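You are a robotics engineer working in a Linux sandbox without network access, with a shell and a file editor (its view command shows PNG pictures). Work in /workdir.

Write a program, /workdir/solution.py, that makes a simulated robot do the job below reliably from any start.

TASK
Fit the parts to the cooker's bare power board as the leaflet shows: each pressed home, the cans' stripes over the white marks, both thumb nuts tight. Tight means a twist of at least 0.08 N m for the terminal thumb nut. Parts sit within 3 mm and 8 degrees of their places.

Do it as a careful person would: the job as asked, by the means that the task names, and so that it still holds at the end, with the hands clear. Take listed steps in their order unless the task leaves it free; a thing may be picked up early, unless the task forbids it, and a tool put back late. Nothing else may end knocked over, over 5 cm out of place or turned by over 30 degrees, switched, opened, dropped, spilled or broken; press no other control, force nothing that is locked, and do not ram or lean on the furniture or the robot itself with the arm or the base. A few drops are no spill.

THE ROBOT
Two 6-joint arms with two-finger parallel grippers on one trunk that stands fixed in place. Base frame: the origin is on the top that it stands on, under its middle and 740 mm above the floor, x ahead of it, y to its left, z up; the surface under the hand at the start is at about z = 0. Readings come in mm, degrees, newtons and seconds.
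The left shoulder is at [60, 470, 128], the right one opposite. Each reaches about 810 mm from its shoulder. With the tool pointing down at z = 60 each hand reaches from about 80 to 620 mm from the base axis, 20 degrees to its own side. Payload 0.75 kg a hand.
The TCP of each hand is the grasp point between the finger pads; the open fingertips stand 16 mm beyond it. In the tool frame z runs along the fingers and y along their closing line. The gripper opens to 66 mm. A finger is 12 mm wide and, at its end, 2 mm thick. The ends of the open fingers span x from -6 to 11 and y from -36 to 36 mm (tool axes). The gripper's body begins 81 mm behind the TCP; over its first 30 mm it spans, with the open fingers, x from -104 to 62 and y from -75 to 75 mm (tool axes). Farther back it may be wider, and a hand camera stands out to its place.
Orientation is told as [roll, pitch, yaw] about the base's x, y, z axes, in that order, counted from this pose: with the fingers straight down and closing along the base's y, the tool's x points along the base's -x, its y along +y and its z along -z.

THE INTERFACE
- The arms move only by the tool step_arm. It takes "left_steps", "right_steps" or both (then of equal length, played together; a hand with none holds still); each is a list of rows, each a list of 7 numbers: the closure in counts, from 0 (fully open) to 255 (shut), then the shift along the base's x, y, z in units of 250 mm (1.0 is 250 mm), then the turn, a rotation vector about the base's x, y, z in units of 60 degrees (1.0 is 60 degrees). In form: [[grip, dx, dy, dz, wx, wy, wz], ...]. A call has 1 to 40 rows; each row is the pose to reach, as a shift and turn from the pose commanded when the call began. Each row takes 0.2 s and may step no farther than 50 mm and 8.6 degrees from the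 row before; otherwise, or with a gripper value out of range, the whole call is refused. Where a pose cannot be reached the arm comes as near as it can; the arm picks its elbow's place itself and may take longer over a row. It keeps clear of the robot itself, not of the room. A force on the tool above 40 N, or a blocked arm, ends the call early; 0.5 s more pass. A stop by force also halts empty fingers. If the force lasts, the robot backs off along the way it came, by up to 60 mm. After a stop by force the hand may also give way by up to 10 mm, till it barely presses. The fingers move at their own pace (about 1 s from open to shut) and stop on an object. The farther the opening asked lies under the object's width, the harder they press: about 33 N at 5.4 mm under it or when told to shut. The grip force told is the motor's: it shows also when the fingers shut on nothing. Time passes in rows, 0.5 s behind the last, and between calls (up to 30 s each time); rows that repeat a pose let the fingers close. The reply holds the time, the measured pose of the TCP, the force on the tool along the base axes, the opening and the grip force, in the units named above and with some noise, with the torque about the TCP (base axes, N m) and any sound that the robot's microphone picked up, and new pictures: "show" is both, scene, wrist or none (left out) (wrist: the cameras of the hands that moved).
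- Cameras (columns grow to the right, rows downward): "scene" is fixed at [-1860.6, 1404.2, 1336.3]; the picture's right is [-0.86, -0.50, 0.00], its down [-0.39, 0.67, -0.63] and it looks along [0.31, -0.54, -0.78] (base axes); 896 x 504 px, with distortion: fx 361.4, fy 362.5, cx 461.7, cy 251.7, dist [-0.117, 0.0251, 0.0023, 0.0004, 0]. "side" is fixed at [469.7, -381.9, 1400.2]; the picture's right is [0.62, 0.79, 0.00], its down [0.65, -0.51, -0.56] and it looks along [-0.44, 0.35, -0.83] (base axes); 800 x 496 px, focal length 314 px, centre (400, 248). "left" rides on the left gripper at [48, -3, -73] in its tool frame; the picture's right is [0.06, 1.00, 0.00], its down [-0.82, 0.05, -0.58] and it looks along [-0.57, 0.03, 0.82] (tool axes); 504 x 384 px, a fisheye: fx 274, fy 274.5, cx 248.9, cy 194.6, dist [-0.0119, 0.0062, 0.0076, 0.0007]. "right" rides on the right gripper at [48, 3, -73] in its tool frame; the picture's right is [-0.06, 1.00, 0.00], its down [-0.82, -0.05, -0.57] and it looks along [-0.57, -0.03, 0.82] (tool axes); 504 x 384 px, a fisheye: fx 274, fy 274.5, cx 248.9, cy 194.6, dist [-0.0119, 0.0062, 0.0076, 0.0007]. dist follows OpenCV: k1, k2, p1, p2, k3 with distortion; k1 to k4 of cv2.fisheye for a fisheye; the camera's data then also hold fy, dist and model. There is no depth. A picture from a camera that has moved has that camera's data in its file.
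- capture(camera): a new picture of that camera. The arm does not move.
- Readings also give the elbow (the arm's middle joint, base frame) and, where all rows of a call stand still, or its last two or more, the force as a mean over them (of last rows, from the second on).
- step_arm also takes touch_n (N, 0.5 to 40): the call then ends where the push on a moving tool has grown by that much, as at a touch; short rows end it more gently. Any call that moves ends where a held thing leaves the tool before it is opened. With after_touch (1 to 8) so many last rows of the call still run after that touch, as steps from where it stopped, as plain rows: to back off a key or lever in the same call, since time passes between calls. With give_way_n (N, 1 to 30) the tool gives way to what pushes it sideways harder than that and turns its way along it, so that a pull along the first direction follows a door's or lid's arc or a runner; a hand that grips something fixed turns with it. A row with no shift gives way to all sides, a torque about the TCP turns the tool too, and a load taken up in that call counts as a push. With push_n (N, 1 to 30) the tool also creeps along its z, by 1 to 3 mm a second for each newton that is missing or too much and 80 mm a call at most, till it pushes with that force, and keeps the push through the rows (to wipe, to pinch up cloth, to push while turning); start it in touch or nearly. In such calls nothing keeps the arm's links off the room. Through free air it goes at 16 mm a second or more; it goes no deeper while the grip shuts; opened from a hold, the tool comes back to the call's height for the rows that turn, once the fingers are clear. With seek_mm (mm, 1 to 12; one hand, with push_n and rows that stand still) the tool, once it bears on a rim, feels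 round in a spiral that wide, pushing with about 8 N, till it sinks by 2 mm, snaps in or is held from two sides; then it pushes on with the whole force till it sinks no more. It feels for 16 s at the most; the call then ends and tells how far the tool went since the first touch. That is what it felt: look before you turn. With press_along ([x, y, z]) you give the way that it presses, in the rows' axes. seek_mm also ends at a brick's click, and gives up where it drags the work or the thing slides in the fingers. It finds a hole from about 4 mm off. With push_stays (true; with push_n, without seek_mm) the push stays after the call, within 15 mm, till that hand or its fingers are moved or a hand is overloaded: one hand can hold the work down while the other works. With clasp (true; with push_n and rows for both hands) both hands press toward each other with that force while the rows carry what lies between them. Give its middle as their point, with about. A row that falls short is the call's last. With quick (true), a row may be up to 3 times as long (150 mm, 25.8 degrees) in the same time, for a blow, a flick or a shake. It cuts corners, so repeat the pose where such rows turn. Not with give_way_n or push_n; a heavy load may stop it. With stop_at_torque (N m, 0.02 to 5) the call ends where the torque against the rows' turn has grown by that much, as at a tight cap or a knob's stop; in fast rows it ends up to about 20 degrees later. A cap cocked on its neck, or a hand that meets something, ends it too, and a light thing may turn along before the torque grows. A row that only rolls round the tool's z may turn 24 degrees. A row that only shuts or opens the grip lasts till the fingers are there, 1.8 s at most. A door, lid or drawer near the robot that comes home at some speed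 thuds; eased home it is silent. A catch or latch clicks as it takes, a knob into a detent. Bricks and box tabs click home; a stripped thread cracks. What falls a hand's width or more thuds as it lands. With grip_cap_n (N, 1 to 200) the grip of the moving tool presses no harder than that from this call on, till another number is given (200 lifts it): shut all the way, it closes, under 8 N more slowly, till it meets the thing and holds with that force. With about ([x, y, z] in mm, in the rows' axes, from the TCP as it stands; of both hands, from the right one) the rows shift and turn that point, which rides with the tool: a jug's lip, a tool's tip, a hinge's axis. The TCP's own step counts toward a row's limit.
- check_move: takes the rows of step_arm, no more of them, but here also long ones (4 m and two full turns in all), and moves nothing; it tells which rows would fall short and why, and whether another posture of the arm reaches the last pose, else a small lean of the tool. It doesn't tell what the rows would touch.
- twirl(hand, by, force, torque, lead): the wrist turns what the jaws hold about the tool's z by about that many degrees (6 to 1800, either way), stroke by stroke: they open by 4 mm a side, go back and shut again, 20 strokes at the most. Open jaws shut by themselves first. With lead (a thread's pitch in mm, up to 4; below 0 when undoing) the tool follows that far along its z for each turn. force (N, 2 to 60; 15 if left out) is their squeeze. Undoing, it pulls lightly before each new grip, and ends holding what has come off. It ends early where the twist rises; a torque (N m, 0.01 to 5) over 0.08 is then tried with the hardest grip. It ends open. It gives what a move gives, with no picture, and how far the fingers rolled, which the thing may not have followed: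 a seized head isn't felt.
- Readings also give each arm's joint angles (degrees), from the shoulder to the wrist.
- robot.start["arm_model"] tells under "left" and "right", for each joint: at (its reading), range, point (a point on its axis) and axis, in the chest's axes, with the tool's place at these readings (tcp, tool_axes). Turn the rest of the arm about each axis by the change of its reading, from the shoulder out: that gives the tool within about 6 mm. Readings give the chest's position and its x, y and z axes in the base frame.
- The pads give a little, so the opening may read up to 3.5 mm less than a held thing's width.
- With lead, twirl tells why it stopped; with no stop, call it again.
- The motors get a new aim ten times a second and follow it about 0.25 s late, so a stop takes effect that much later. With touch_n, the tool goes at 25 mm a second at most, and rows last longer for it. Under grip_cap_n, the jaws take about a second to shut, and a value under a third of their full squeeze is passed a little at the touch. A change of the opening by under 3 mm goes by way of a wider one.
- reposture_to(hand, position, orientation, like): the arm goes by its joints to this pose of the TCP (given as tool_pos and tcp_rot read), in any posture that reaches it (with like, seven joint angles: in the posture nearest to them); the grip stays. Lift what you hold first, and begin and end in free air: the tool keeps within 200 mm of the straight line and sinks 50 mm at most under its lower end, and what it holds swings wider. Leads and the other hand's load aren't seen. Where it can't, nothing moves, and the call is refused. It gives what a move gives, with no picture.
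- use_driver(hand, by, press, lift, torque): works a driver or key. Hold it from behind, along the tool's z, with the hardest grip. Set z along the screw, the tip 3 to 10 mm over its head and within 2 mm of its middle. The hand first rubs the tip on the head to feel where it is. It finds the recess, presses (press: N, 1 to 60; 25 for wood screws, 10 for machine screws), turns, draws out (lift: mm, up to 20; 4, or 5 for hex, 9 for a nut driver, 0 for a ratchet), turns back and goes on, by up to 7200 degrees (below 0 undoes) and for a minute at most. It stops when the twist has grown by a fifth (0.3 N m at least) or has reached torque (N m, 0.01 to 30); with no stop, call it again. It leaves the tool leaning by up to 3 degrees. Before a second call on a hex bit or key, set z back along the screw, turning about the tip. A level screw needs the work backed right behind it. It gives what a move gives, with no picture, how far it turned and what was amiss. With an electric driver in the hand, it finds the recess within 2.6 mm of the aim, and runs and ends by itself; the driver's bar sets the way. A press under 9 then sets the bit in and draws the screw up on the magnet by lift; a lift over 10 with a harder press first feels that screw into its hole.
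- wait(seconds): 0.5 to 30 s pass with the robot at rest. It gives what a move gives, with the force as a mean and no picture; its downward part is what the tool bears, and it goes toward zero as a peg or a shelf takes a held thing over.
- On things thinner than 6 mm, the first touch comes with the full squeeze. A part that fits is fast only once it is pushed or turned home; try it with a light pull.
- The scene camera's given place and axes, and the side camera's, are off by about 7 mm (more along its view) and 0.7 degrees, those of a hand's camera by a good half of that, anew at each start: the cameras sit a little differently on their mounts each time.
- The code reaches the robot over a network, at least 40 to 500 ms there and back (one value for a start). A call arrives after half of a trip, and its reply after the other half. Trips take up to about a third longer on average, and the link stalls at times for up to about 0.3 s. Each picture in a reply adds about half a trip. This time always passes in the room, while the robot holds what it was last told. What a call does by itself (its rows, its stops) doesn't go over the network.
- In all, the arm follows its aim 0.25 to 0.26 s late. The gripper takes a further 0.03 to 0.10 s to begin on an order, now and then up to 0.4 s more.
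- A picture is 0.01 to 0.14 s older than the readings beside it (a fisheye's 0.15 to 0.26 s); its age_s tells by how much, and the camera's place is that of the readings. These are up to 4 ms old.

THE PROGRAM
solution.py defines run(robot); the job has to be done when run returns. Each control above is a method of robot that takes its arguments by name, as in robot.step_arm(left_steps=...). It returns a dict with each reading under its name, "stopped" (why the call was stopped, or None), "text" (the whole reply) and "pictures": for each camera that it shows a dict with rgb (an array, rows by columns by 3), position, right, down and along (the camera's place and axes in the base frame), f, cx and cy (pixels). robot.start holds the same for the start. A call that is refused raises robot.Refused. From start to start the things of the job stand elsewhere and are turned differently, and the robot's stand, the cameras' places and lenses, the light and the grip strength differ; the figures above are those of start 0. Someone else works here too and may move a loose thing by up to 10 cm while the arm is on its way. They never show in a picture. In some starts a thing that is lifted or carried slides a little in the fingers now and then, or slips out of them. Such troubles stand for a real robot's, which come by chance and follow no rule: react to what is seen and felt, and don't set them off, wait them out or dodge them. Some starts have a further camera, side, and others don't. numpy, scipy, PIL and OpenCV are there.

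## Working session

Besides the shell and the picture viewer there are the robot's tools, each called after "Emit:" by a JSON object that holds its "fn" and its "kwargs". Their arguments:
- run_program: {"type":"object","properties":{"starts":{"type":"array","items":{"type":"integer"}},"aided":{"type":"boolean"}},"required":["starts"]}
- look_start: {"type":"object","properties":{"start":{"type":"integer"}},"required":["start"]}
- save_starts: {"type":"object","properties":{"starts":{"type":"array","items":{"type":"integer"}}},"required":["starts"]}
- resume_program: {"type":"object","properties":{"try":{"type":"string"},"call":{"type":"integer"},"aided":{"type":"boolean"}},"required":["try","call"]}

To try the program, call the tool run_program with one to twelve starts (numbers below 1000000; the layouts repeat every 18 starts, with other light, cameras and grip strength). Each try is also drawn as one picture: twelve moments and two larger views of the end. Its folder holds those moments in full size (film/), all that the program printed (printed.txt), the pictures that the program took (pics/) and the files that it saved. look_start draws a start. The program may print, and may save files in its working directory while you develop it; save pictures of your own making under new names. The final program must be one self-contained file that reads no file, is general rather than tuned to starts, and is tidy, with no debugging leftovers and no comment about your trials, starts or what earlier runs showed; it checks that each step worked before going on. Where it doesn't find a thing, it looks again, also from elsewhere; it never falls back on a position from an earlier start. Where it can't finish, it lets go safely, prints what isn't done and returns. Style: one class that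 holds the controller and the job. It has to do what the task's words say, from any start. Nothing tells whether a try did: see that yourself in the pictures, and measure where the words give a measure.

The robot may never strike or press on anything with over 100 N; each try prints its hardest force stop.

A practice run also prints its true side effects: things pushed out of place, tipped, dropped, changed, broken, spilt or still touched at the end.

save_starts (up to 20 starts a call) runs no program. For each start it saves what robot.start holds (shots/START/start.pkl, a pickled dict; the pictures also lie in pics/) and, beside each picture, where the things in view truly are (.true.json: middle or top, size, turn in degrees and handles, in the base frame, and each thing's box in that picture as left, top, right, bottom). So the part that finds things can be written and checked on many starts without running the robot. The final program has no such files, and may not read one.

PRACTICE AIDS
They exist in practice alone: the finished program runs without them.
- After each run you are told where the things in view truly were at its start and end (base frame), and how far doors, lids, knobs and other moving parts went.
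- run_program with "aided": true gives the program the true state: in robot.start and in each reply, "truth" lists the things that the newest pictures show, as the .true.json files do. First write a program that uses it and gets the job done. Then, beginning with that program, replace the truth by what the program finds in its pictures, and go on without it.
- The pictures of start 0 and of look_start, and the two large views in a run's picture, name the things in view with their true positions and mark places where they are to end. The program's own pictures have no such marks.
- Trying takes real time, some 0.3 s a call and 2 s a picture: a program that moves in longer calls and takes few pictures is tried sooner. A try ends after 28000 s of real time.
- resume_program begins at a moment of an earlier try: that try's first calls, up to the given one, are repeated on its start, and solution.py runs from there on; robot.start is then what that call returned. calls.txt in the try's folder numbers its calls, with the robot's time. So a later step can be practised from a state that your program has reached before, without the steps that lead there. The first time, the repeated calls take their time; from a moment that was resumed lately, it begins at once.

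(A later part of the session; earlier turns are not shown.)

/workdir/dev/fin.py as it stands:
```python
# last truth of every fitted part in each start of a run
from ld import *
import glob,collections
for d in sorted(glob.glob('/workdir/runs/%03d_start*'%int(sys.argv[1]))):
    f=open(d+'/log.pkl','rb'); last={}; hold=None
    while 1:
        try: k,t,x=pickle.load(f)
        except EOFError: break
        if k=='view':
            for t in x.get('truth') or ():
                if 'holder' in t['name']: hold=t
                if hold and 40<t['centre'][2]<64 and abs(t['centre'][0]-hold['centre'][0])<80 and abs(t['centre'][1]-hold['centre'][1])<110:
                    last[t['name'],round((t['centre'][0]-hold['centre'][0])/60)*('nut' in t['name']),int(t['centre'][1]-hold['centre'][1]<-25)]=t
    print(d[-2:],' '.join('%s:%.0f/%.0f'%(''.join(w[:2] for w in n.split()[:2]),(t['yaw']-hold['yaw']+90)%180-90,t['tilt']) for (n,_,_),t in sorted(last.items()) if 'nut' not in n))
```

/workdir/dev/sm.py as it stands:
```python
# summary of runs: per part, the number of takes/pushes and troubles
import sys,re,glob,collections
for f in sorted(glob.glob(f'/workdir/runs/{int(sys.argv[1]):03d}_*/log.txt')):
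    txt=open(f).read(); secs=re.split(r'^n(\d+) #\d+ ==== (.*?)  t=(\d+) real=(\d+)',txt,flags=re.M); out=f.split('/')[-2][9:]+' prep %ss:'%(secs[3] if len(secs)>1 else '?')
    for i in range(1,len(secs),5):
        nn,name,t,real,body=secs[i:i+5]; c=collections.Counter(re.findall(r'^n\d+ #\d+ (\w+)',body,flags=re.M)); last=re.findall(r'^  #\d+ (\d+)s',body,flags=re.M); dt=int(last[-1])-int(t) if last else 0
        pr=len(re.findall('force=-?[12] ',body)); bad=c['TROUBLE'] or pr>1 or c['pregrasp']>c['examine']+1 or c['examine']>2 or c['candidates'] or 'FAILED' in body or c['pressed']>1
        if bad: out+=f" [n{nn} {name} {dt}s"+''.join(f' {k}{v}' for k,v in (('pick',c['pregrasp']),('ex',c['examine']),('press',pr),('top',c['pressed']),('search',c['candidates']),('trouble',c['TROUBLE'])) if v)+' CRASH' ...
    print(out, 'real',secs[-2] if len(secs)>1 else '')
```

```bash
cd /workdir/dev; wc -l ../src/*; cat ../src/50_control.py
```

```text
    16 ../src/00_head.py
   177 ../src/10_geometry.py
   162 ../src/20_kit.py
   109 ../src/25_hand.py
   146 ../src/30_board.py
   312 ../src/35_parts.py
   124 ../src/40_grasps.py
   420 ../src/50_control.py
   140 ../src/55_search.py
   108 ../src/58_plan.py
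   331 ../src/60_handling.py
   142 ../src/70_job.py
  2187 total
# ------------------------------------------------------------------- the job

ERROR_SPREAD = np.r_[[2.0] * 6, [4.0] * 3, [0.3] * 3, 0.03, 0.03, 0.15, 0.15]
DROOP = np.array([0, 0.17, 0.085, 0.5, 0.3, 0])
COMPLIANCE = np.array([0.2, 0.19, 0.12, 0.8, 0.8, 0.8])
FRICTION = np.array([0.12, 0.42, 0.38, 0.15, 0.13, 0.18])
# Turns of the first three joints that take the hand up, or away from the trunk.
LIFTS = [-np.r_[lift, 0, 0, 0] for lift in ((0, 0, 0), (0, 4, 0), (0, 10, 0), (0, 2, 14), (8, 8, 0), (0, 20, 0), (0, 12, 22), (0, 32, 0))]
TWIST = 0.12
# How pins that miss their holes are tried next: shifted along the line of sight, shifted across it, or turned.
TRIALS = [(0, 0, 0), (0, 0, 0), (0, 0, 0), (1.8, 0, 0), (-1.8, 0, 0), (0, 1.8, 0), (0, -1.8, 0), (0, 0, 14), (0, 0, -14),
          (0, 0, 0), (0, 0, 28), (0, 0, -28), (3.5, 0, 0), (-3.5, 0, 0)]
SHOULDER, ROLL = np.eye(6)[[1, 5]]


def true_joints(arm, q, errors):
    """Where the joints are when they read q: offsets, and sag under the arm's weight."""
    return q + errors[:6] + weight_torques(arm, q) * np.r_[0, errors[12:], 0]


def friction(arm, q):
    """How far each joint trails its command; the shoulder the farther, the more it bears."""
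    return FRICTION * (1 + 0.19 * SHOULDER * abs(weight_torques(arm, q)))


def raised(arm, q, height):
    """The posture q with the fingers so much higher, by a turn of the shoulder alone."""
    return q + SHOULDER * height / jacobian(arm, q, apply(forward(arm, q), [PAD])[0])[Z, 1]


def steered(arm, q, points, targets):
    """The posture q changed so that points of the tool meet their targets, by the joints that follow best."""
    for _ in range(3):
        spots = apply(forward(arm, q), points)
        J = np.vstack([jacobian(arm, q, spot)[:3] for spot in spots]) * (1, 1, 0, 0, 1, 1)
        q = q + np.linalg.solve(J.T @ J + 0.02 * np.eye(6), J.T @ (targets - spots).ravel())
    return q


def camera_mount(arm, errors):
    return pose(spin(errors[9:12]) @ arm.mount[:3, :3], arm.mount[:3, 3] + errors[6:9])


class BoardFitter:
    """Controls the two arms and fits the parts with them."""

    def __init__(self, robot):
        self.robot = robot
        self.reply = robot.start
        self.arms = [self.new_arm('left', 1), self.new_arm('right', -1)]
        self.board = self.ink = self.plank = self.leaflet = None
        self.parts = [Record(kind=kind, place=shift(*place, kind.seat), bounds=(kind.low, kind.high), pose=None, holder=None,
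                             share=None, sure=False, slid=False, stuck=False, pressed=False, fast=False, fitted=False,
                             failures=[], misses=0, refits=0)
                      for kind in KINDS.values() for place in kind.places]
        self.sightings = []
        self.sounds, self.stopped = '', None

    def new_arm(self, name, side):
        picture = self.reply['pictures'][name]
        chest = np.round(self.reply['chest position'])
        arm = Record(name=name, side=side, sense=np.array([-side, 1, 1, -side, 1, -side]),
                     shoulder=chest + (60, side * 470, 0), errors=np.zeros(16), aim=None, grip=0, held=None, palette=None,
                     lens=Record(focal=np.array([picture['f'], picture['fy']]), dist=picture['dist'],
                                 centre=np.array([picture['cx'], picture['cy']])))
        axes = np.array([picture['right'], picture['down'], picture['along']]).T
        arm.mount = pose(spin(spin_vector(self.read_pose(arm)[:3, :3].T @ axes)), (48, -3 * side, -73))
        return arm

    def other(self, arm):
        return self.arms[arm is self.arms[0]]

    # ---- readings

    def read(self, arm, name):
        return np.array(self.reply[f'{arm.name}_{name}'], float)

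    def read_joints(self, arm):
        return np.delete(self.read(arm, 'joint angles'), 2)

    def read_pose(self, arm):
        R = Rotation.from_euler('xyz', self.read(arm, 'tcp_rot'), degrees=True).as_matrix()
        return pose(R @ DOWN, self.read(arm, 'tool_pos'))

    def fine_joints(self, arm):
        """The joints' readings, with their rounding undone by the reading of the tool's pose."""
        q, read = self.read_joints(arm), self.read_pose(arm)
        T = forward(arm, q)
        J = jacobian(arm, q, T[:3, 3])
        miss = np.r_[read[:3, 3] - T[:3, 3], spin_vector(read[:3, :3] @ T[:3, :3].T)]
        weight = np.array([0.15, 0.15, 0.15, 1, 1, 1])
        return q + np.linalg.solve(J.T * weight @ J + np.eye(6), J.T * weight @ miss)

    def joints(self, arm):
        return true_joints(arm, self.fine_joints(arm), arm.errors)

    def tool(self, arm):
        return forward(arm, self.joints(arm))

    # ---- motion

    def call(self, control, **arguments):
        self.reply = getattr(self.robot, control)(**arguments)
        self.sounds += str(self.reply.get('heard') or '')
        return self.reply

    def to_reading(self, arm, q):
        return 2 * q - true_joints(arm, q, arm.errors)

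    def resync(self, arm, aim=None):
        """Commands a posture outright, after which the commanded pose is known again."""
        arm.aim = self.fine_joints(arm) if aim is None else aim
        T = forward(arm, arm.aim)
        angles = Rotation.from_matrix(T[:3, :3] @ DOWN).as_euler('xyz', degrees=True)
        return self.call('reposture_to', hand=arm.name, position=T[:3, 3].tolist(), orientation=angles.tolist(),
                         like=np.insert(arm.aim, 2, 0).tolist())

    def play(self, arm, aims, pace=45, swing=8, show='none', **options):
        """Commands postures in turn, at pace mm and swing degrees a row.  Tells whether the arm went all the way."""
        path = [arm.aim]
        for aim in aims:
            trial = forward(arm, np.linspace(path[-1], aim, 9))
            stride = norm(np.diff(trial[:, :3, 3], axis=0)).max() / pace
            sweep = norm(spin_vector(trial[1:, :3, :3] @ trial[:-1, :3, :3].swapaxes(1, 2))).max() / swing
            path += list(np.linspace(path[-1], aim, int(8 * max(stride, sweep)) + 2)[1:])
        path = np.array(path[1:])
        while len(path):
            start, poses = forward(arm, arm.aim), forward(arm, path[:40])
            swings = spin_vector(poses[:, :3, :3] @ start[:3, :3].T)
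            count = 1 + np.cumprod(norm(np.diff(swings, axis=0)) < max(swing, 8) + 0.5).sum()
            rows = np.c_[np.full(len(poses), arm.grip), (poses[:, :3, 3] - start[:3, 3]) / 250, swings / 60]
            arm.aim, path = path[count - 1], path[count:]
            self.call('step_arm', **{f'{arm.name}_steps': rows[:count].tolist()}, show='none' if len(path) else show, **options)
            self.stopped = self.reply['stopped']
            if self.stopped or 'out of reach' in self.reply['text']:
                for each in self.arms:
                    self.relax(each)
                return False
            self.check_hold(arm)
        return True

    def relax(self, arm):
        """Lets the arm rest where it is."""
        self.resync(arm, self.rest_aim(arm, self.joints(arm)))
        self.check_hold(arm)

    def rest_aim(self, arm, q):
        """The command under which the arm rests at the true posture q, with no friction at work."""
        return self.to_reading(arm, q) - DROOP * weight_torques(arm, q)

    def move(self, arm, path, rest=True, **options):
        """Follows true postures, leading each joint by its friction."""
        path = np.vstack([self.joints(arm), path])
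        aims = list(self.rest_aim(arm, path[1:]) + friction(arm, path[1:]) * np.clip(np.diff(path, axis=0) / 0.15, -1, 1))
        return self.play(arm, aims + [aims[-1], aims[-1], self.rest_aim(arm, path[-1])] * rest, **options)

    def settle(self, arm, q, tolerance=0.6):
        """Works the joints through their friction until the fingertips rest where q has them."""
        J = jacobian(arm, q, apply(forward(arm, q), [(0, 0, 22)])[0]) * np.array([1, 1, 0.65, 0.5, 0.5, 0.5])[:, None]
        rest, learnt = self.rest_aim(arm, q), np.zeros((2, 6))
        for attempt in range(8):
            miss = q - self.joints(arm)
            if norm(J @ miss) < tolerance + 0.12 * attempt:
                return True
            effect = norm(J.T) * abs(miss)
            way, active = (miss > 0).astype(int), effect > 0.45 * effect.max()
            push = rest + active * (np.sign(miss) * friction(arm, q) + learnt[way, range(6)])
            if not self.play(arm, [push, push, push, rest]):
                break
            learnt[way, range(6)] += 0.6 * active * (q - self.joints(arm))
            learnt = np.clip(learnt, -0.5, 0.5)
        return False

    def set_opening(self, arm, opening, **options):
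        arm.grip = int(np.clip(round(255 * (1 - opening / 66)), 0, 255))
        self.play(arm, [arm.aim], **options)
        return float(self.read(arm, 'opening'))

    def scenery(self, *ignored):
        """The bench and all that is known to stand on it."""
        base = np.eye(4)
        blocks = [block(base, (-300, -750, -99), (750, 750, 0), 'mat')]
        blocks += [block(base, (-300, y, 0), (750, y + 150, 750)) for y in (-765, 615)]
        blocks += [block(base, (-50, -50, 0), (50, 50, 45)), block(base, (-11, -11, 0), (11, 11, 900))]
        blocks += [block(base, a.shoulder + (-200, -106, -130), a.shoulder + (106, 106, -106)) for a in self.arms]
        blocks += [block(base, a.shoulder + (-70, -70, -130), a.shoulder + (70, 70, 40)) for a in self.arms]
        if self.board is None:
            return blocks + [block(base, (0, -420, 0), (520, 420, 90)), block(base, (480, -750, 0), (750, 750, 750))]
        if self.leaflet is None:
            return blocks + [block(self.board, (-420, -220, 0), (420, 220, 65)), *back_blocks(self.board, self.board @ shift(y=185), 310)]
        blocks += back_blocks(self.plank, self.leaflet, 212) + plank_blocks(self.plank) + board_blocks(self.board)
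        return blocks + [block(part.pose, *part.bounds, *part.kind.paints) for part in self.parts
                         if part.pose is not None and not part.holder and not any(part is other for other in ignored)]

    def obstacles(self, arm, *ignored):
        """What the arm's hand has to keep clear of."""
        other = self.other(arm)
        blocks = self.scenery(*ignored) + hand_blocks(self.tool(other), self.read(other, 'opening'))
        blocks.append(block(links(other, self.joints(other))[2], (0, -25, -25), (FOREARM, 25, 25)))
        if other.held and not any(other.held is part for part in ignored):
            blocks.append(block(self.whereabouts(other.held), *other.held.bounds))
        return blocks

    def shape(self, arm):
        part = arm.held
        load = apply(part.in_hand, box_points(part.kind.low, part.kind.high, 10)) if part else ()
        return hand_shape(max(self.read(arm, 'opening'), 66 * (1 - arm.grip / 255)), load)

    def route(self, arm, q):
        """Postures that lead to q over whatever is in the way; None if there is no such way."""
        start, shape, blocks = self.joints(arm), self.shape(arm), self.obstacles(arm)
        ends = forward(arm, np.array([start, q]))
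        room_at_ends, best = clearance(ends, shape, blocks), (-12, None)
        for lifts in sorted(product(LIFTS, LIFTS), key=lambda lifts: np.abs(lifts).sum()):
            corners = [start, start + lifts[0], q + lifts[1], q]
            path = np.vstack([np.linspace(a, b, 1 + int(abs((b - a) / (2, 2, 2, 4, 4, 8)).max()))
                              for a, b in zip(corners, corners[1:])])
            if within_limits(path, -8).all():
                tools = forward(arm, path)
                gone = norm(tools[:, None, :3, 3] - ends[:, :3, 3])
                wanted, room = np.minimum(20, (room_at_ends - 2 + gone / 5).min(1)), clearance(tools, shape, blocks)
                if (room - wanted).min() > best[0] and (room > np.minimum(wanted, 6)).all():
                    best = (room - wanted).min(), [b for a, b in zip(corners, corners[1:]) if (a != b).any()]
                if best[0] > 0:
                    break
        return best[1]

    def travel(self, arm, q, **options):
        """Goes to a posture through free air.  Tells whether it got there."""
        path = self.route(arm, q)
        return path is not None and self.move(arm, np.repeat(path, 2, 0)[:-1], pace=55, swing=13, quick=True, **options)

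    def go(self, arm, tool, **options):
        q = backward(arm, tool)
        if not (within_limits(q, -6) and self.travel(arm, q, **options)):
            raise RuntimeError(f'the {arm.name} hand did not get to {tool[:3, 3].round()}')

    def park(self, arm):
        """Takes the hand out of the way; if it is empty, it opens with its next move."""
        q = backward(arm, pose(turn(Z, -10 * arm.side) @ DOWN, arm.shoulder + (275, -50 * arm.side, 80)))
        there = abs(q - self.joints(arm))[:5].max() < 5 or self.travel(arm, np.r_[q[:5], self.joints(arm)[5] / 2])
        if there and not arm.held:
            arm.grip = 0

    def slide(self, arm, tool, **options):
        """Moves the tool in a straight line."""
        return self.move(arm, self.line(arm, self.joints(arm), tool), **options)

    def creep(self, arm, tool, tolerance=0.6, **options):
        """Moves the tool slowly and exactly to a pose close by.  Tells how far off it stays."""
        path = self.line(arm, self.joints(arm), tool)
        if self.move(arm, path, pace=7, **options):
            self.settle(arm, path[-1], tolerance)
        return norm(apply(self.tool(arm), [PAD]) - apply(tool, [PAD]))[0]

    def line(self, arm, q, tool):
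        """Postures along a straight line from the posture q to a tool pose, as far as the arm reaches."""
        start = forward(arm, q)
        way, swing = tool[:3, 3] - start[:3, 3], spin_vector(tool[:3, :3] @ start[:3, :3].T)
        shares = np.linspace(0, 1, 2 + int(norm(way) / 15))[:, None]
        path = backward(arm, pose(spin(swing * shares) @ start[:3, :3], start[:3, 3] + way * shares))
        count = np.cumprod(within_limits(path[1:], -6) & (abs(np.diff(path, axis=0)).max(1) < 30)).sum()
        return path[1:1 + count] if count else q[None]

    # ---- seeing

    def viewpoints(self, arm, R, target, distance, ahead=15, aside=0):
        """Tool poses, turned as R, from which the camera has a target so many degrees off the fingers' line."""
        ray = (turn(Y, -ahead) @ turn(X, aside))[:, Z]
        return pose(R, target - R @ (ray * distance + arm.mount[:3, 3]))

    def look_from(self, arm, tools, room=12):
        """Takes a picture from the first of some tool poses that the arm can take."""
        q = backward(arm, tools)
        good = within_limits(q) & (clearance(tools, self.shape(arm), self.obstacles(arm)) > room)
        if good.any() and self.travel(arm, q[good.argmax()], show='wrist'):
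            return self.view(arm)
        return None

    def calibrate(self, arm):
        """Looks at the board from many sides, to learn where it and the arm truly are."""
        self.park(self.other(arm))
        for x, y in ((260, 0), (200, 60), (320, -60), (320, 60), (200, -60), (260, 140), (260, -140), (380, 0)):
            spot = np.array([x, y, BOARD_Z]) if self.board is None else apply(self.board, [(-y, x - 260, BOARD_Z)])[0]
            view = self.look_from(arm, self.viewpoints(arm, turn(X, -arm.side * np.arange(10, 50, 10)) @ DOWN, spot, 220))
            if view and self.sight_board(view):
                break
        else:
            raise RuntimeError('the board was not found')
        for roll, pitch, lean in ((30, -10, 15), (0, 0, -10), (-70, -10, 20), (-125, -20, -5), (-40, -35, -20),
                                  (40, -35, 25), (130, -15, -10), (80, 12, -25), (20, 5, 25), (-50, 5, -25), (-110, 0, 0)):
            spot = apply(self.board, [(-15 * arm.side, -5, BOARD_Z)])[0]
            R = (turn(Z, bearing(spot - arm.shoulder)) @ turn(Y, pitch - np.arange(0, 30, 5))
                 @ turn(X, lean * arm.side) @ turn(Z, roll * arm.side) @ DOWN)
            view = self.look_from(arm, np.vstack([self.viewpoints(arm, R, spot, d) for d in (150, 170, 190, 220)]), 25)
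            if view:
                self.sight_board(view)
        if sum(s.arm is arm for s in self.sightings) < 7:
            raise RuntimeError(f'the {arm.name} camera does not make out the board')

    def view(self, arm):
        """The picture that the arm's camera shows now."""
        if arm.name not in self.reply['pictures']:
            self.play(arm, [arm.aim], show='wrist')
        view = Record(arm=arm, rgb=self.reply['pictures'][arm.name]['rgb'], lens=arm.lens, q=self.fine_joints(arm),
                      mount=camera_mount(arm, arm.errors))
        view.pose = self.tool(arm) @ view.mount
        view.free = free_pixels(view, self.read(arm, 'opening') + 2.5 * bool(arm.held))
        return view

    def sight_board(self, view):
        """Finds the board's marks in a picture and improves the calibration by them."""
        if self.board is None:
            ahead = on_level(view, view.lens.centre * (1, 0.55), BOARD_Z) * (1, 1, 0)
            guesses = board_guesses(view, pose(turn(Z, -90), ahead), 110, 30)
        elif sum(s.arm is view.arm for s in self.sightings) < 4:
            guesses = board_guesses(view, self.board, 70, 14)
        else:
            guesses = [self.board]
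        marks, pixels, board = max((find_landmarks(view, T, (5, 3, 1.5)) for T in guesses), key=lambda m: len(m[0]))
        if len(marks) < (10 if len(guesses) > 1 else 7):
            return False
        if self.board is None:
            self.board = board
        self.sightings.append(Record(arm=view.arm, view=view, marks=marks, pixels=pixels, board=board))
        self.adjust()
        return True

    def adjust(self):
        """Fits the board's pose and both arms' errors to all sightings of the marks."""
        groups = []
        for arm in self.arms:
            own = [s for s in self.sightings if s.arm is arm]
            groups.append(own and Record(
                q=np.array([s.view.q for s in own]), index=np.repeat(range(len(own)), [len(s.marks) for s in own]),
                marks=np.vstack([s.marks for s in own]), pixels=np.vstack([s.pixels for s in own])))

        def misfit(x):
            board, errors = pose(turn(Z, x[3]), x[:3]), x[4:].reshape(2, -1)
            terms = [x[:4] / (1e3, 1e3, 0.5, 1e3), (errors / ERROR_SPREAD).ravel()]
            for arm, group, error in zip(self.arms, groups, errors):
                if group:
                    cameras = forward(arm, true_joints(arm, group.q, error)) @ camera_mount(arm, error)
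                    points = apply((inverse(cameras) @ board)[group.index], group.marks[:, None])[:, 0]
                    terms.append((to_pixels(arm.lens, points) - group.pixels).ravel() / 0.5)
            return np.concatenate(terms)

        x = np.r_[self.board[:3, 3], bearing(self.board[:, X]), self.arms[0].errors, self.arms[1].errors]
        x = least_squares(misfit, x, 4)
        self.board = pose(turn(Z, x[3]), x[:3])
        self.arms[0].errors, self.arms[1].errors = x[4:].reshape(2, -1)

    def anchor(self, view, point):
        """How the board lies off its known pose in a picture, near a point.  A true move is taken into that pose."""
        focus = np.r_[point[:2], self.board[Z, 3] + BOARD_Z]
        hidden = board_blocks(self.board)[2:] + [block(self.whereabouts(part), *part.bounds) for part in self.parts
                                                 if part.holder or self.on_board(part.pose)]
        board, match, area = align_board(view, self.board, self.ink, hidden, focus)
        for reach, swing in ((30, 8), (110, 30)):
            if match < 0.6 and area > 3000:
                guess = board_guesses(view, self.board, reach, swing, (1,), self.ink, hidden)[0]
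                board, match, seen = align_board(view, guess, self.ink, hidden, focus)
                match *= seen > 1500
        moved = board @ inverse(self.board) if match >= 0.6 else np.eye(4)
        way, yaw = apply(moved, [focus])[0] - focus, bearing(moved[:, X])
        moved = pose(turn(Z, yaw), focus + way) @ shift(*-focus)
        self.note('anchor', match=match, area=int(area), way=way, yaw=yaw)
        if norm(way[:2]) < 3 and abs(yaw) < 1:
            return moved
        for part in self.parts:
            if self.on_board(part.pose):
                part.pose = shift(z=-way[Z]) @ moved @ part.pose
        self.board = shift(z=-way[Z]) @ moved @ self.board
        return shift(z=way[Z])

    def on_board(self, T):
        return T is not None and (abs((inverse(self.board) @ T)[:2, 3]) < PRINT_HALF).all()

    def whereabouts(self, part):
        return self.tool(part.holder) @ part.in_hand if part.holder else part.pose

    def survey_views(self, arm, variant=0):
        """Pictures of the arm's half of the bench."""
        self.park(self.other(arm))
        views, spots = [], [(90, 290), (90, 110), (260, 90), (420, 90), (270, 260), (430, 280), (440, 450), (280, 450)]
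        for x, y in [(-50, 130), (-50, 280)] * bool(variant) + spots:
            spot = (x, y * arm.side, 10) + turn(Z, 140 * variant)[:, X] * 35 * bool(variant)
            R = turn(Z, bearing(spot - arm.shoulder)) @ turn(Y, np.arange(15, -50, -8)) @ DOWN
            views.append(self.look_from(arm, self.viewpoints(arm, R, spot, 240)))
        return [view for view in views if view]

    def close_views(self, arm, target, radius, ignore=None, azimuths=(-60, 180, 60), slant=30):
        """Pictures of a spot from several sides."""
        self.park(self.other(arm))
        heading, blocks = bearing(target - arm.shoulder), self.obstacles(arm)
        if any(part.pose is None for part in self.parts):
            blocks.append(block(np.eye(4), (0, -600, 0), (600, 600, 38)))
        pitch, lean, roll = np.array(list(product((40, 25, 10, -5, -20, -35, -50), (-25, 0, 25), (-60, 0, 60)))).T
        R = turn(Z, heading) @ turn(Y, pitch) @ turn(X, lean) @ turn(Z, roll) @ DOWN
        framings = [(16, 0)] + [(10, -28), (10, 28), (28, 0)] * bool(radius < 30)
        tools = np.vstack([self.viewpoints(arm, R, target, distance + 1.3 * radius, *framing)
                           for framing in framings for distance in (100, 130, 180)])
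        q = backward(arm, tools)
        q, tools = q[within_limits(q, 3)], tools[within_limits(q, 3)]
        room = clearance(tools, self.shape(arm), blocks)
        good = room > 12
        q, room, sight = q[good], room[good], apply(tools[good], [arm.mount[:3, 3]])[:, 0] - target
        ray = target + unit(sight)[:, None] * np.arange(radius + 4, 100, 5)[:, None]
        hidden = np.maximum(10 - distances(ray, self.obstacles(arm, ignore)).min(1), 0)
        views = []
        for azimuth in azimuths if good.any() else ():
            wanted = (turn(Z, heading + azimuth) @ turn(Y, slant))[:, Z]
            cost = (60 * norm(unit(sight) - wanted) + norm(sight) / 6 + 2 * hidden + np.maximum(22 - room, 0)
                    + abs(q - self.joints(arm)).max(1) / 12)
            if self.travel(arm, q[cost.argmin()], show='wrist'):
                views.append(self.view(arm))
        for view in views if self.on_board(shift(*target)) else ():
            view.pose = inverse(self.anchor(view, target)) @ view.pose
        return views
```

```bash
cd /workdir/dev; timeout 100 python3 fin.py 28; timeout 100 python3 sm.py 28; ls ../runs | tail -12
```

```text
81 
82 
83 blbo:0/2 blbo:0/0 blca:0/1 blca:0/0 brre:0/1 brca:0/0 cefu:0/45 diva:0/0 fihe:-1/0 potr:0/0 rich:0/2 robu:0/0 smtr:0/1 spcl:-1/0 spcl:0/0 yebo:0/1
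84 
85 
86 blbo:0/1 blbo:0/0 blca:0/1 blca:0/1 brre:0/0 brca:0/0 cefu:0/15 diva:0/1 fihe:0/0 potr:0/0 rich:0/2 robu:0/0 smtr:0/0 spcl:1/0 spcl:1/0 yebo:0/0
87 blbo:0/0 blbo:0/1 blca:0/0 blca:0/2 brre:0/0 brca:0/0 cefu:0/0 diva:0/3 fihe:0/0 potr:0/2 rich:0/3 robu:0/5 smtr:0/2 spcl:0/0 spcl:0/0 yebo:0/1
88 blbo:0/2 blbo:0/1 blca:0/0 blca:0/0 brre:0/0 brca:0/1 cefu:0/15 diva:0/1 fihe:0/0 potr:0/0 rich:0/1 robu:0/1 smtr:0/1 spcl:-1/0 spcl:0/0 yebo:0/0
89 blbo:0/0 blbo:0/0 blca:0/1 blca:0/0 brre:0/0 brca:0/2 cefu:0/15 diva:0/0 fihe:0/0 potr:0/0 rich:0/2 robu:0/2 smtr:0/2 spcl:-1/0 spcl:-1/0 yebo:0/1
81 prep ?s: real 
82 prep ?s: real 
83 prep 346s: [n96 clip 100s pick1 press3 top2] [n129 clip 125s pick1 press3 top2] [n330 blue can 237s pick2 ex1 press1 trouble1] [n466 black box 173s pick2 ex1 press2] real 3698
84 prep ?s: real 
85 prep 450s: [n106 clip 111s pick1 press3 top2] [n263 fuse 109s pick2 press1 trouble1] real 3412
86 prep 380s: [n94 clip 87s pick1 press3 top2] [n123 clip 149s pick1 press3 top2] [n199 nut 302s pick1 search1] [n301 buzzer 127s pick2 ex1 press2] real 3019
87 prep 383s: [n91 clip 107s pick1 press3 top2] [n338 blue can 177s pick3 ex1 press1 trouble1] [n473 choke 177s pick3 ex1 press1 trouble1] real 3301
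88 prep 356s: [n74 heat sink 184s pick3 ex3 press1] [n108 clip 127s pick1 press3 top2] [n492 choke 165s pick2 ex1 press2] real 3253
89 prep 378s: [n71 heat sink 78s pick1 press2 top1] [n115 clip 105s pick1 press3 top2] real 3370
m_start26
m_start27
m_start28
m_start29
m_start30
m_start31
m_start32
m_start33
m_start34
m_start35
m_start36
m_start37
```

```bash
cd /workdir/dev; ls ../runs/028_start82 ../runs/028_start85; cat ../runs/028_start82/log.txt | head -30; cat ../runs/028_start82/calls.txt | cut -c1-300; cat ../runs/028_start84/calls.txt | cut -c1-300; cat fin.py; cat dbg.py
```

```text
../runs/028_start82:
calls.txt
film
film.png
log.pkl
log.txt
pics
printed.txt
solution.py

../runs/028_start85:
calls.txt
film
film.png
log.pkl
log.txt
pics
printed.txt
solution.py
  #1 1s l _run_code/<module>/prepare/resync [352.8, 37.4, 222.3] [1.5, 1.0, -0.1] F [-7.8, 12.9, -5.4] op 66.0 0.0  
  #2 2s r _run_code/<module>/prepare/resync [416.1, -357.8, 228.7] [-0.2, 0.7, 0.1] F [0.6, -0.2, 3.1] op 66.0 0.0  
  #3 3s r park/park/travel [337.2, -419.1, 207.3] [0.0, 0.0, 1.6] F [1.5, -1.0, -1.1] op 66.0 0.0 quick=True 
1 0.9 s reposture_to
2 1.7 s reposture_to
3 3.4 s step_arm
1 0.9 s reposture_to
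2 1.8 s reposture_to
3 3.5 s step_arm
# last truth of every fitted part in each start of a run
from ld import *
import glob,collections
for d in sorted(glob.glob('/workdir/runs/%03d_start*'%int(sys.argv[1]))):
    f=open(d+'/log.pkl','rb'); last={}; hold=None
    while 1:
        try: k,t,x=pickle.load(f)
        except EOFError: break
        if k=='view':
            for t in x.get('truth') or ():
                if 'holder' in t['name']: hold=t
                if hold and 40<t['centre'][2]<64 and abs(t['centre'][0]-hold['centre'][0])<80 and abs(t['centre'][1]-hold['centre'][1])<110:
                    last[t['name'],round((t['centre'][0]-hold['centre'][0])/60)*('nut' in t['name']),int(t['centre'][1]-hold['centre'][1]<-25)]=t
    print(d[-2:],' '.join('%s:%.0f/%.0f'%(''.join(w[:2] for w in n.split()[:2]),(t['yaw']-hold['yaw']+90)%180-90,t['tilt']) for (n,_,_),t in sorted(last.items()) if 'nut' not in n))
import pickle, time, sys, os, traceback, copy
np.set_printoptions(suppress=True, linewidth=220, precision=1)
cv2.setNumThreads(1)
TRUE = {'rectifier': 'bridge rectifier', 'transistor': 'power transistor', 'heat sink': 'finned heat sink', 'clip': 'spring clip', 'nut': 'terminal thumb nut', 'varistor': 'disc varistor', 'fuse': 'ceramic fuse', 'transformer': 'small transformer', 'buzzer': 'round buzzer', 'choke': 'ring choke'}


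def fmt(v):
    return '%.2f' % v if isinstance(v, (float, np.floating)) else '[' + ' '.join('%.1f' % x for x in v) + ']' if isinstance(v, np.ndarray) and v.ndim == 1 else str(v)


class Dbg(BoardFitter):
    def __init__(self, robot):
        self.f = open('log.txt', 'w'); self.pk = open('log.pkl', 'wb'); self.n = 0; self.nv = 0; self.nn = 0; self.tag = ''; self.T = []
        self.t0 = time.time()
        super().__init__(robot)
        self.dump('start', robot.start)

    def dump(self, kind, x):
        pickle.dump((kind, self.tag, x), self.pk); self.pk.flush()

    def log(self, *a):
        print(*a, file=self.f); self.f.flush()

    def state(self):
        parts = [dict(p.__dict__, kind=p.kind.name, holder=p.holder and p.holder.name) for p in self.parts]
        return dict(parts=parts, board=self.board, plank=self.plank, leaflet=self.leaflet, arms=[dict(errors=a.errors, aim=a.aim, grip=a.grip, mount=a.mount, gain=a.__dict__.get('gain')) for a in self.arms],
                    reply={a: b for a, b in self.reply.items() if a not in ('pictures', 'truth', 'text', 'arm_model')})

    def restore(self, s):
        self.board, self.plank, self.leaflet = s['board'], s['plank'], s['leaflet']
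        for a, d in zip(self.arms, s['arms']):
            if a.palette is None: a.palette = palette(d['gain'])
            a.__dict__.update(d); a.held = None
        for p, d in zip(self.parts, s['parts']):
            p.__dict__.update(d, kind=p.kind, place=p.place, bounds=p.bounds, holder=d['holder'] and self.arms[d['holder'] == 'right'])
            if p.holder: p.holder.held = p

    def call(self, control, **k):
        o = super().call(control, **k); self.n += 1
        if o.get('truth'): self.T = o['truth']
        h = k.get('hand') or ('right' if 'right_steps' in k else 'left' if 'left_steps' in k else self.__dict__.get('lasth', 'left')); self.lasth = h
        extra = [l for l in o['text'].split('\n') if not l.startswith(('left_', 'right_', 'chest', 'clock', 'left joints', 'right joints', 'stops so far', 'truth'))]
        opts = {a: (np.round(b, 2) if not isinstance(b, (str, bool)) else b) for a, b in k.items() if a not in ('left_steps', 'right_steps', 'hand', 'show', 'like', 'position', 'orientation')}
        who = '/'.join(f.name for f in traceback.extract_stack()[-6:-1] if f.name not in ('run', 'play', 'call', 'send', 'main', 'move', 'fit', 'bring'))
        self.log('  #%d %.0fs %s %s' % (self.n, o['clock'], h[0], who), o[h + '_tool_pos'], o[h + '_tcp_rot'], 'F', o[h + '_wrist_force'], 'op', o[h + '_opening'], o[h + '_grip_force'], ' '.join(f'{a}={b}' for a, b in opts.items()), ' | '.join(extra))
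        if o['stopped'] or any(w in o['text'] for w in ('leant', 'out of reach', 'thud', 'pop', 'crack')) or control == 'twirl': self.log('! #%d' % self.n, h[0], who, ' | '.join(extra)[:230])
        self.dump('call', (control, k, {a: b for a, b in o.items() if a not in ('pictures', 'truth')}))
        return o

    def view(self, arm, *a, **k):
        v = super().view(arm, *a, **k); v.id = self.nv; self.nv += 1
        v.truth = self.reply.get('truth'); v.opening = float(self.read(arm, 'opening'))
        d = dict(v.__dict__); d['arm'] = arm.name; d['free'] = np.packbits(d['free'] > 0)
        self.dump('view', d); self.log('  view', v.id, arm.name, self.tag)
        return v

    def note(self, what, part=None, T=None, views=(), ref=None, **k):
        s = ''; self.nn += 1
        if 'chain' in k:
            c = k.pop('chain')
            s = 'none' if c is None else '%s %.1f ' % (''.join(a.name[0].upper() for a in c.arms), c.cost) + ' '.join('(w%.0f t%.0f p%s)' % (g.width, tilt_of(g.pose), fmt(apply(g.pose, [PAD])[0])) for g in c.grasps)
            if c is not None and not part.holder: s += ' picktilt %.0f' % tilt_of(part.pose @ c.grasps[0].pose)
        if T is not None and ref is not None: s += 'd%s r%s' % (fmt((middle_of(part.kind, T) - middle_of(part.kind, ref)) @ ref[:3, :3]), fmt(spin_vector(ref[:3, :3].T @ T[:3, :3])))
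        elif T is not None: s += 'at%s up%s' % (fmt(middle_of(part.kind, T)), fmt(T[2, :3]))
        if T is not None and views:
            c = apply(T, [(part.kind.low + part.kind.high) / 2])[0]
            ts = [t for v in views for t in v.truth or () if t['name'] == TRUE.get(part.kind.name, part.kind.name + ' capacitor')]
            if ts: t = min(ts, key=lambda t: norm(c - t['centre'])); s += ' TRUE%s tilt %s' % (fmt(t['centre'] - c), t['tilt'])
        self.log('n%d #%d %s %s' % (self.nn, self.n, what + (' ' + part.kind.name if part and not self.tag else ''), s), ' '.join(f'{a}={fmt(b)}' for a, b in k.items()))
        if part is not None: self.dump('note', Record(nn=self.nn, n=self.n, what=what, part=[p is part for p in self.parts].index(True), T=T, ref=ref, views=[v.id for v in views], k=k, state=self.state()))

    def take_stock(self, views):
        self.dump('prep', dict(ink=self.ink)); self.dump('survey', [v.id for v in views]); super().take_stock(views)

    cap = 600

    def park(self, arm):
        if self.tag and self.reply['clock'] > self.until: self.until = 1e9; raise TimeoutError('cap')
        super().park(arm)

    def fit(self, part):
        self.until = self.reply['clock'] + self.cap
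        self.tag = part.kind.name; self.note('==== ' + self.tag, part, t=int(self.reply['clock']), real=int(time.time() - self.t0))
        try: ok = super().fit(part)
        except Exception: self.log('CRASH', ' '.join(traceback.format_exc().split('\n')[-7:])[-500:]); ok = False
        self.until = 1e9
        if not ok:
            self.log('FAILED', self.tag)
            for a in self.arms:
                try:
                    if a.held: self.set_down(a)
                except Exception:
                    if a.held: self.let_go(a); self.set_opening(a, 60)
        return ok


def resume(robot, folder, nn, cls=None):
    f = open(f'/workdir/runs/{folder}/log.pkl', 'rb'); F = (cls or Dbg)(Record(start=pickle.load(f)[2])); F.robot = robot
    while 1:
        k, t, x = pickle.load(f)
        if k == 'prep': F.__dict__.update(x); F.dump('prep', x)
        if k == 'note' and x.nn == nn: break
    F.restore(x.state); F.reply = robot.start; F.n = x.n; return F, x.part


def again(robot, run, cls=None):
    """fresh start, with the state after prepare() of an earlier run of the same start"""
    import glob
    for d in glob.glob(f'/workdir/runs/{run:03d}_start*'):
        f = open(d + '/log.pkl', 'rb'); st = pickle.load(f)[2]
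        if all(np.allclose(st[k], robot.start[k], atol=0.25) for k in ('left_tool_pos', 'right_tool_pos')) and st['pictures']['left']['f'] == robot.start['pictures']['left']['f']: break
    else: raise SystemExit('no such start')
    F = (cls or Dbg)(robot)
    while 1:
        k, t, x = pickle.load(f)
        if k == 'prep': F.__dict__.update(x); F.dump('prep', x)
        if k == 'note' and x.what.startswith('===='): break
    F.restore(x.state); F.reply = robot.start; F.number = int(d.split('start')[1])
    for a in F.arms: a.grip = 0; F.resync(a)
    return F
```

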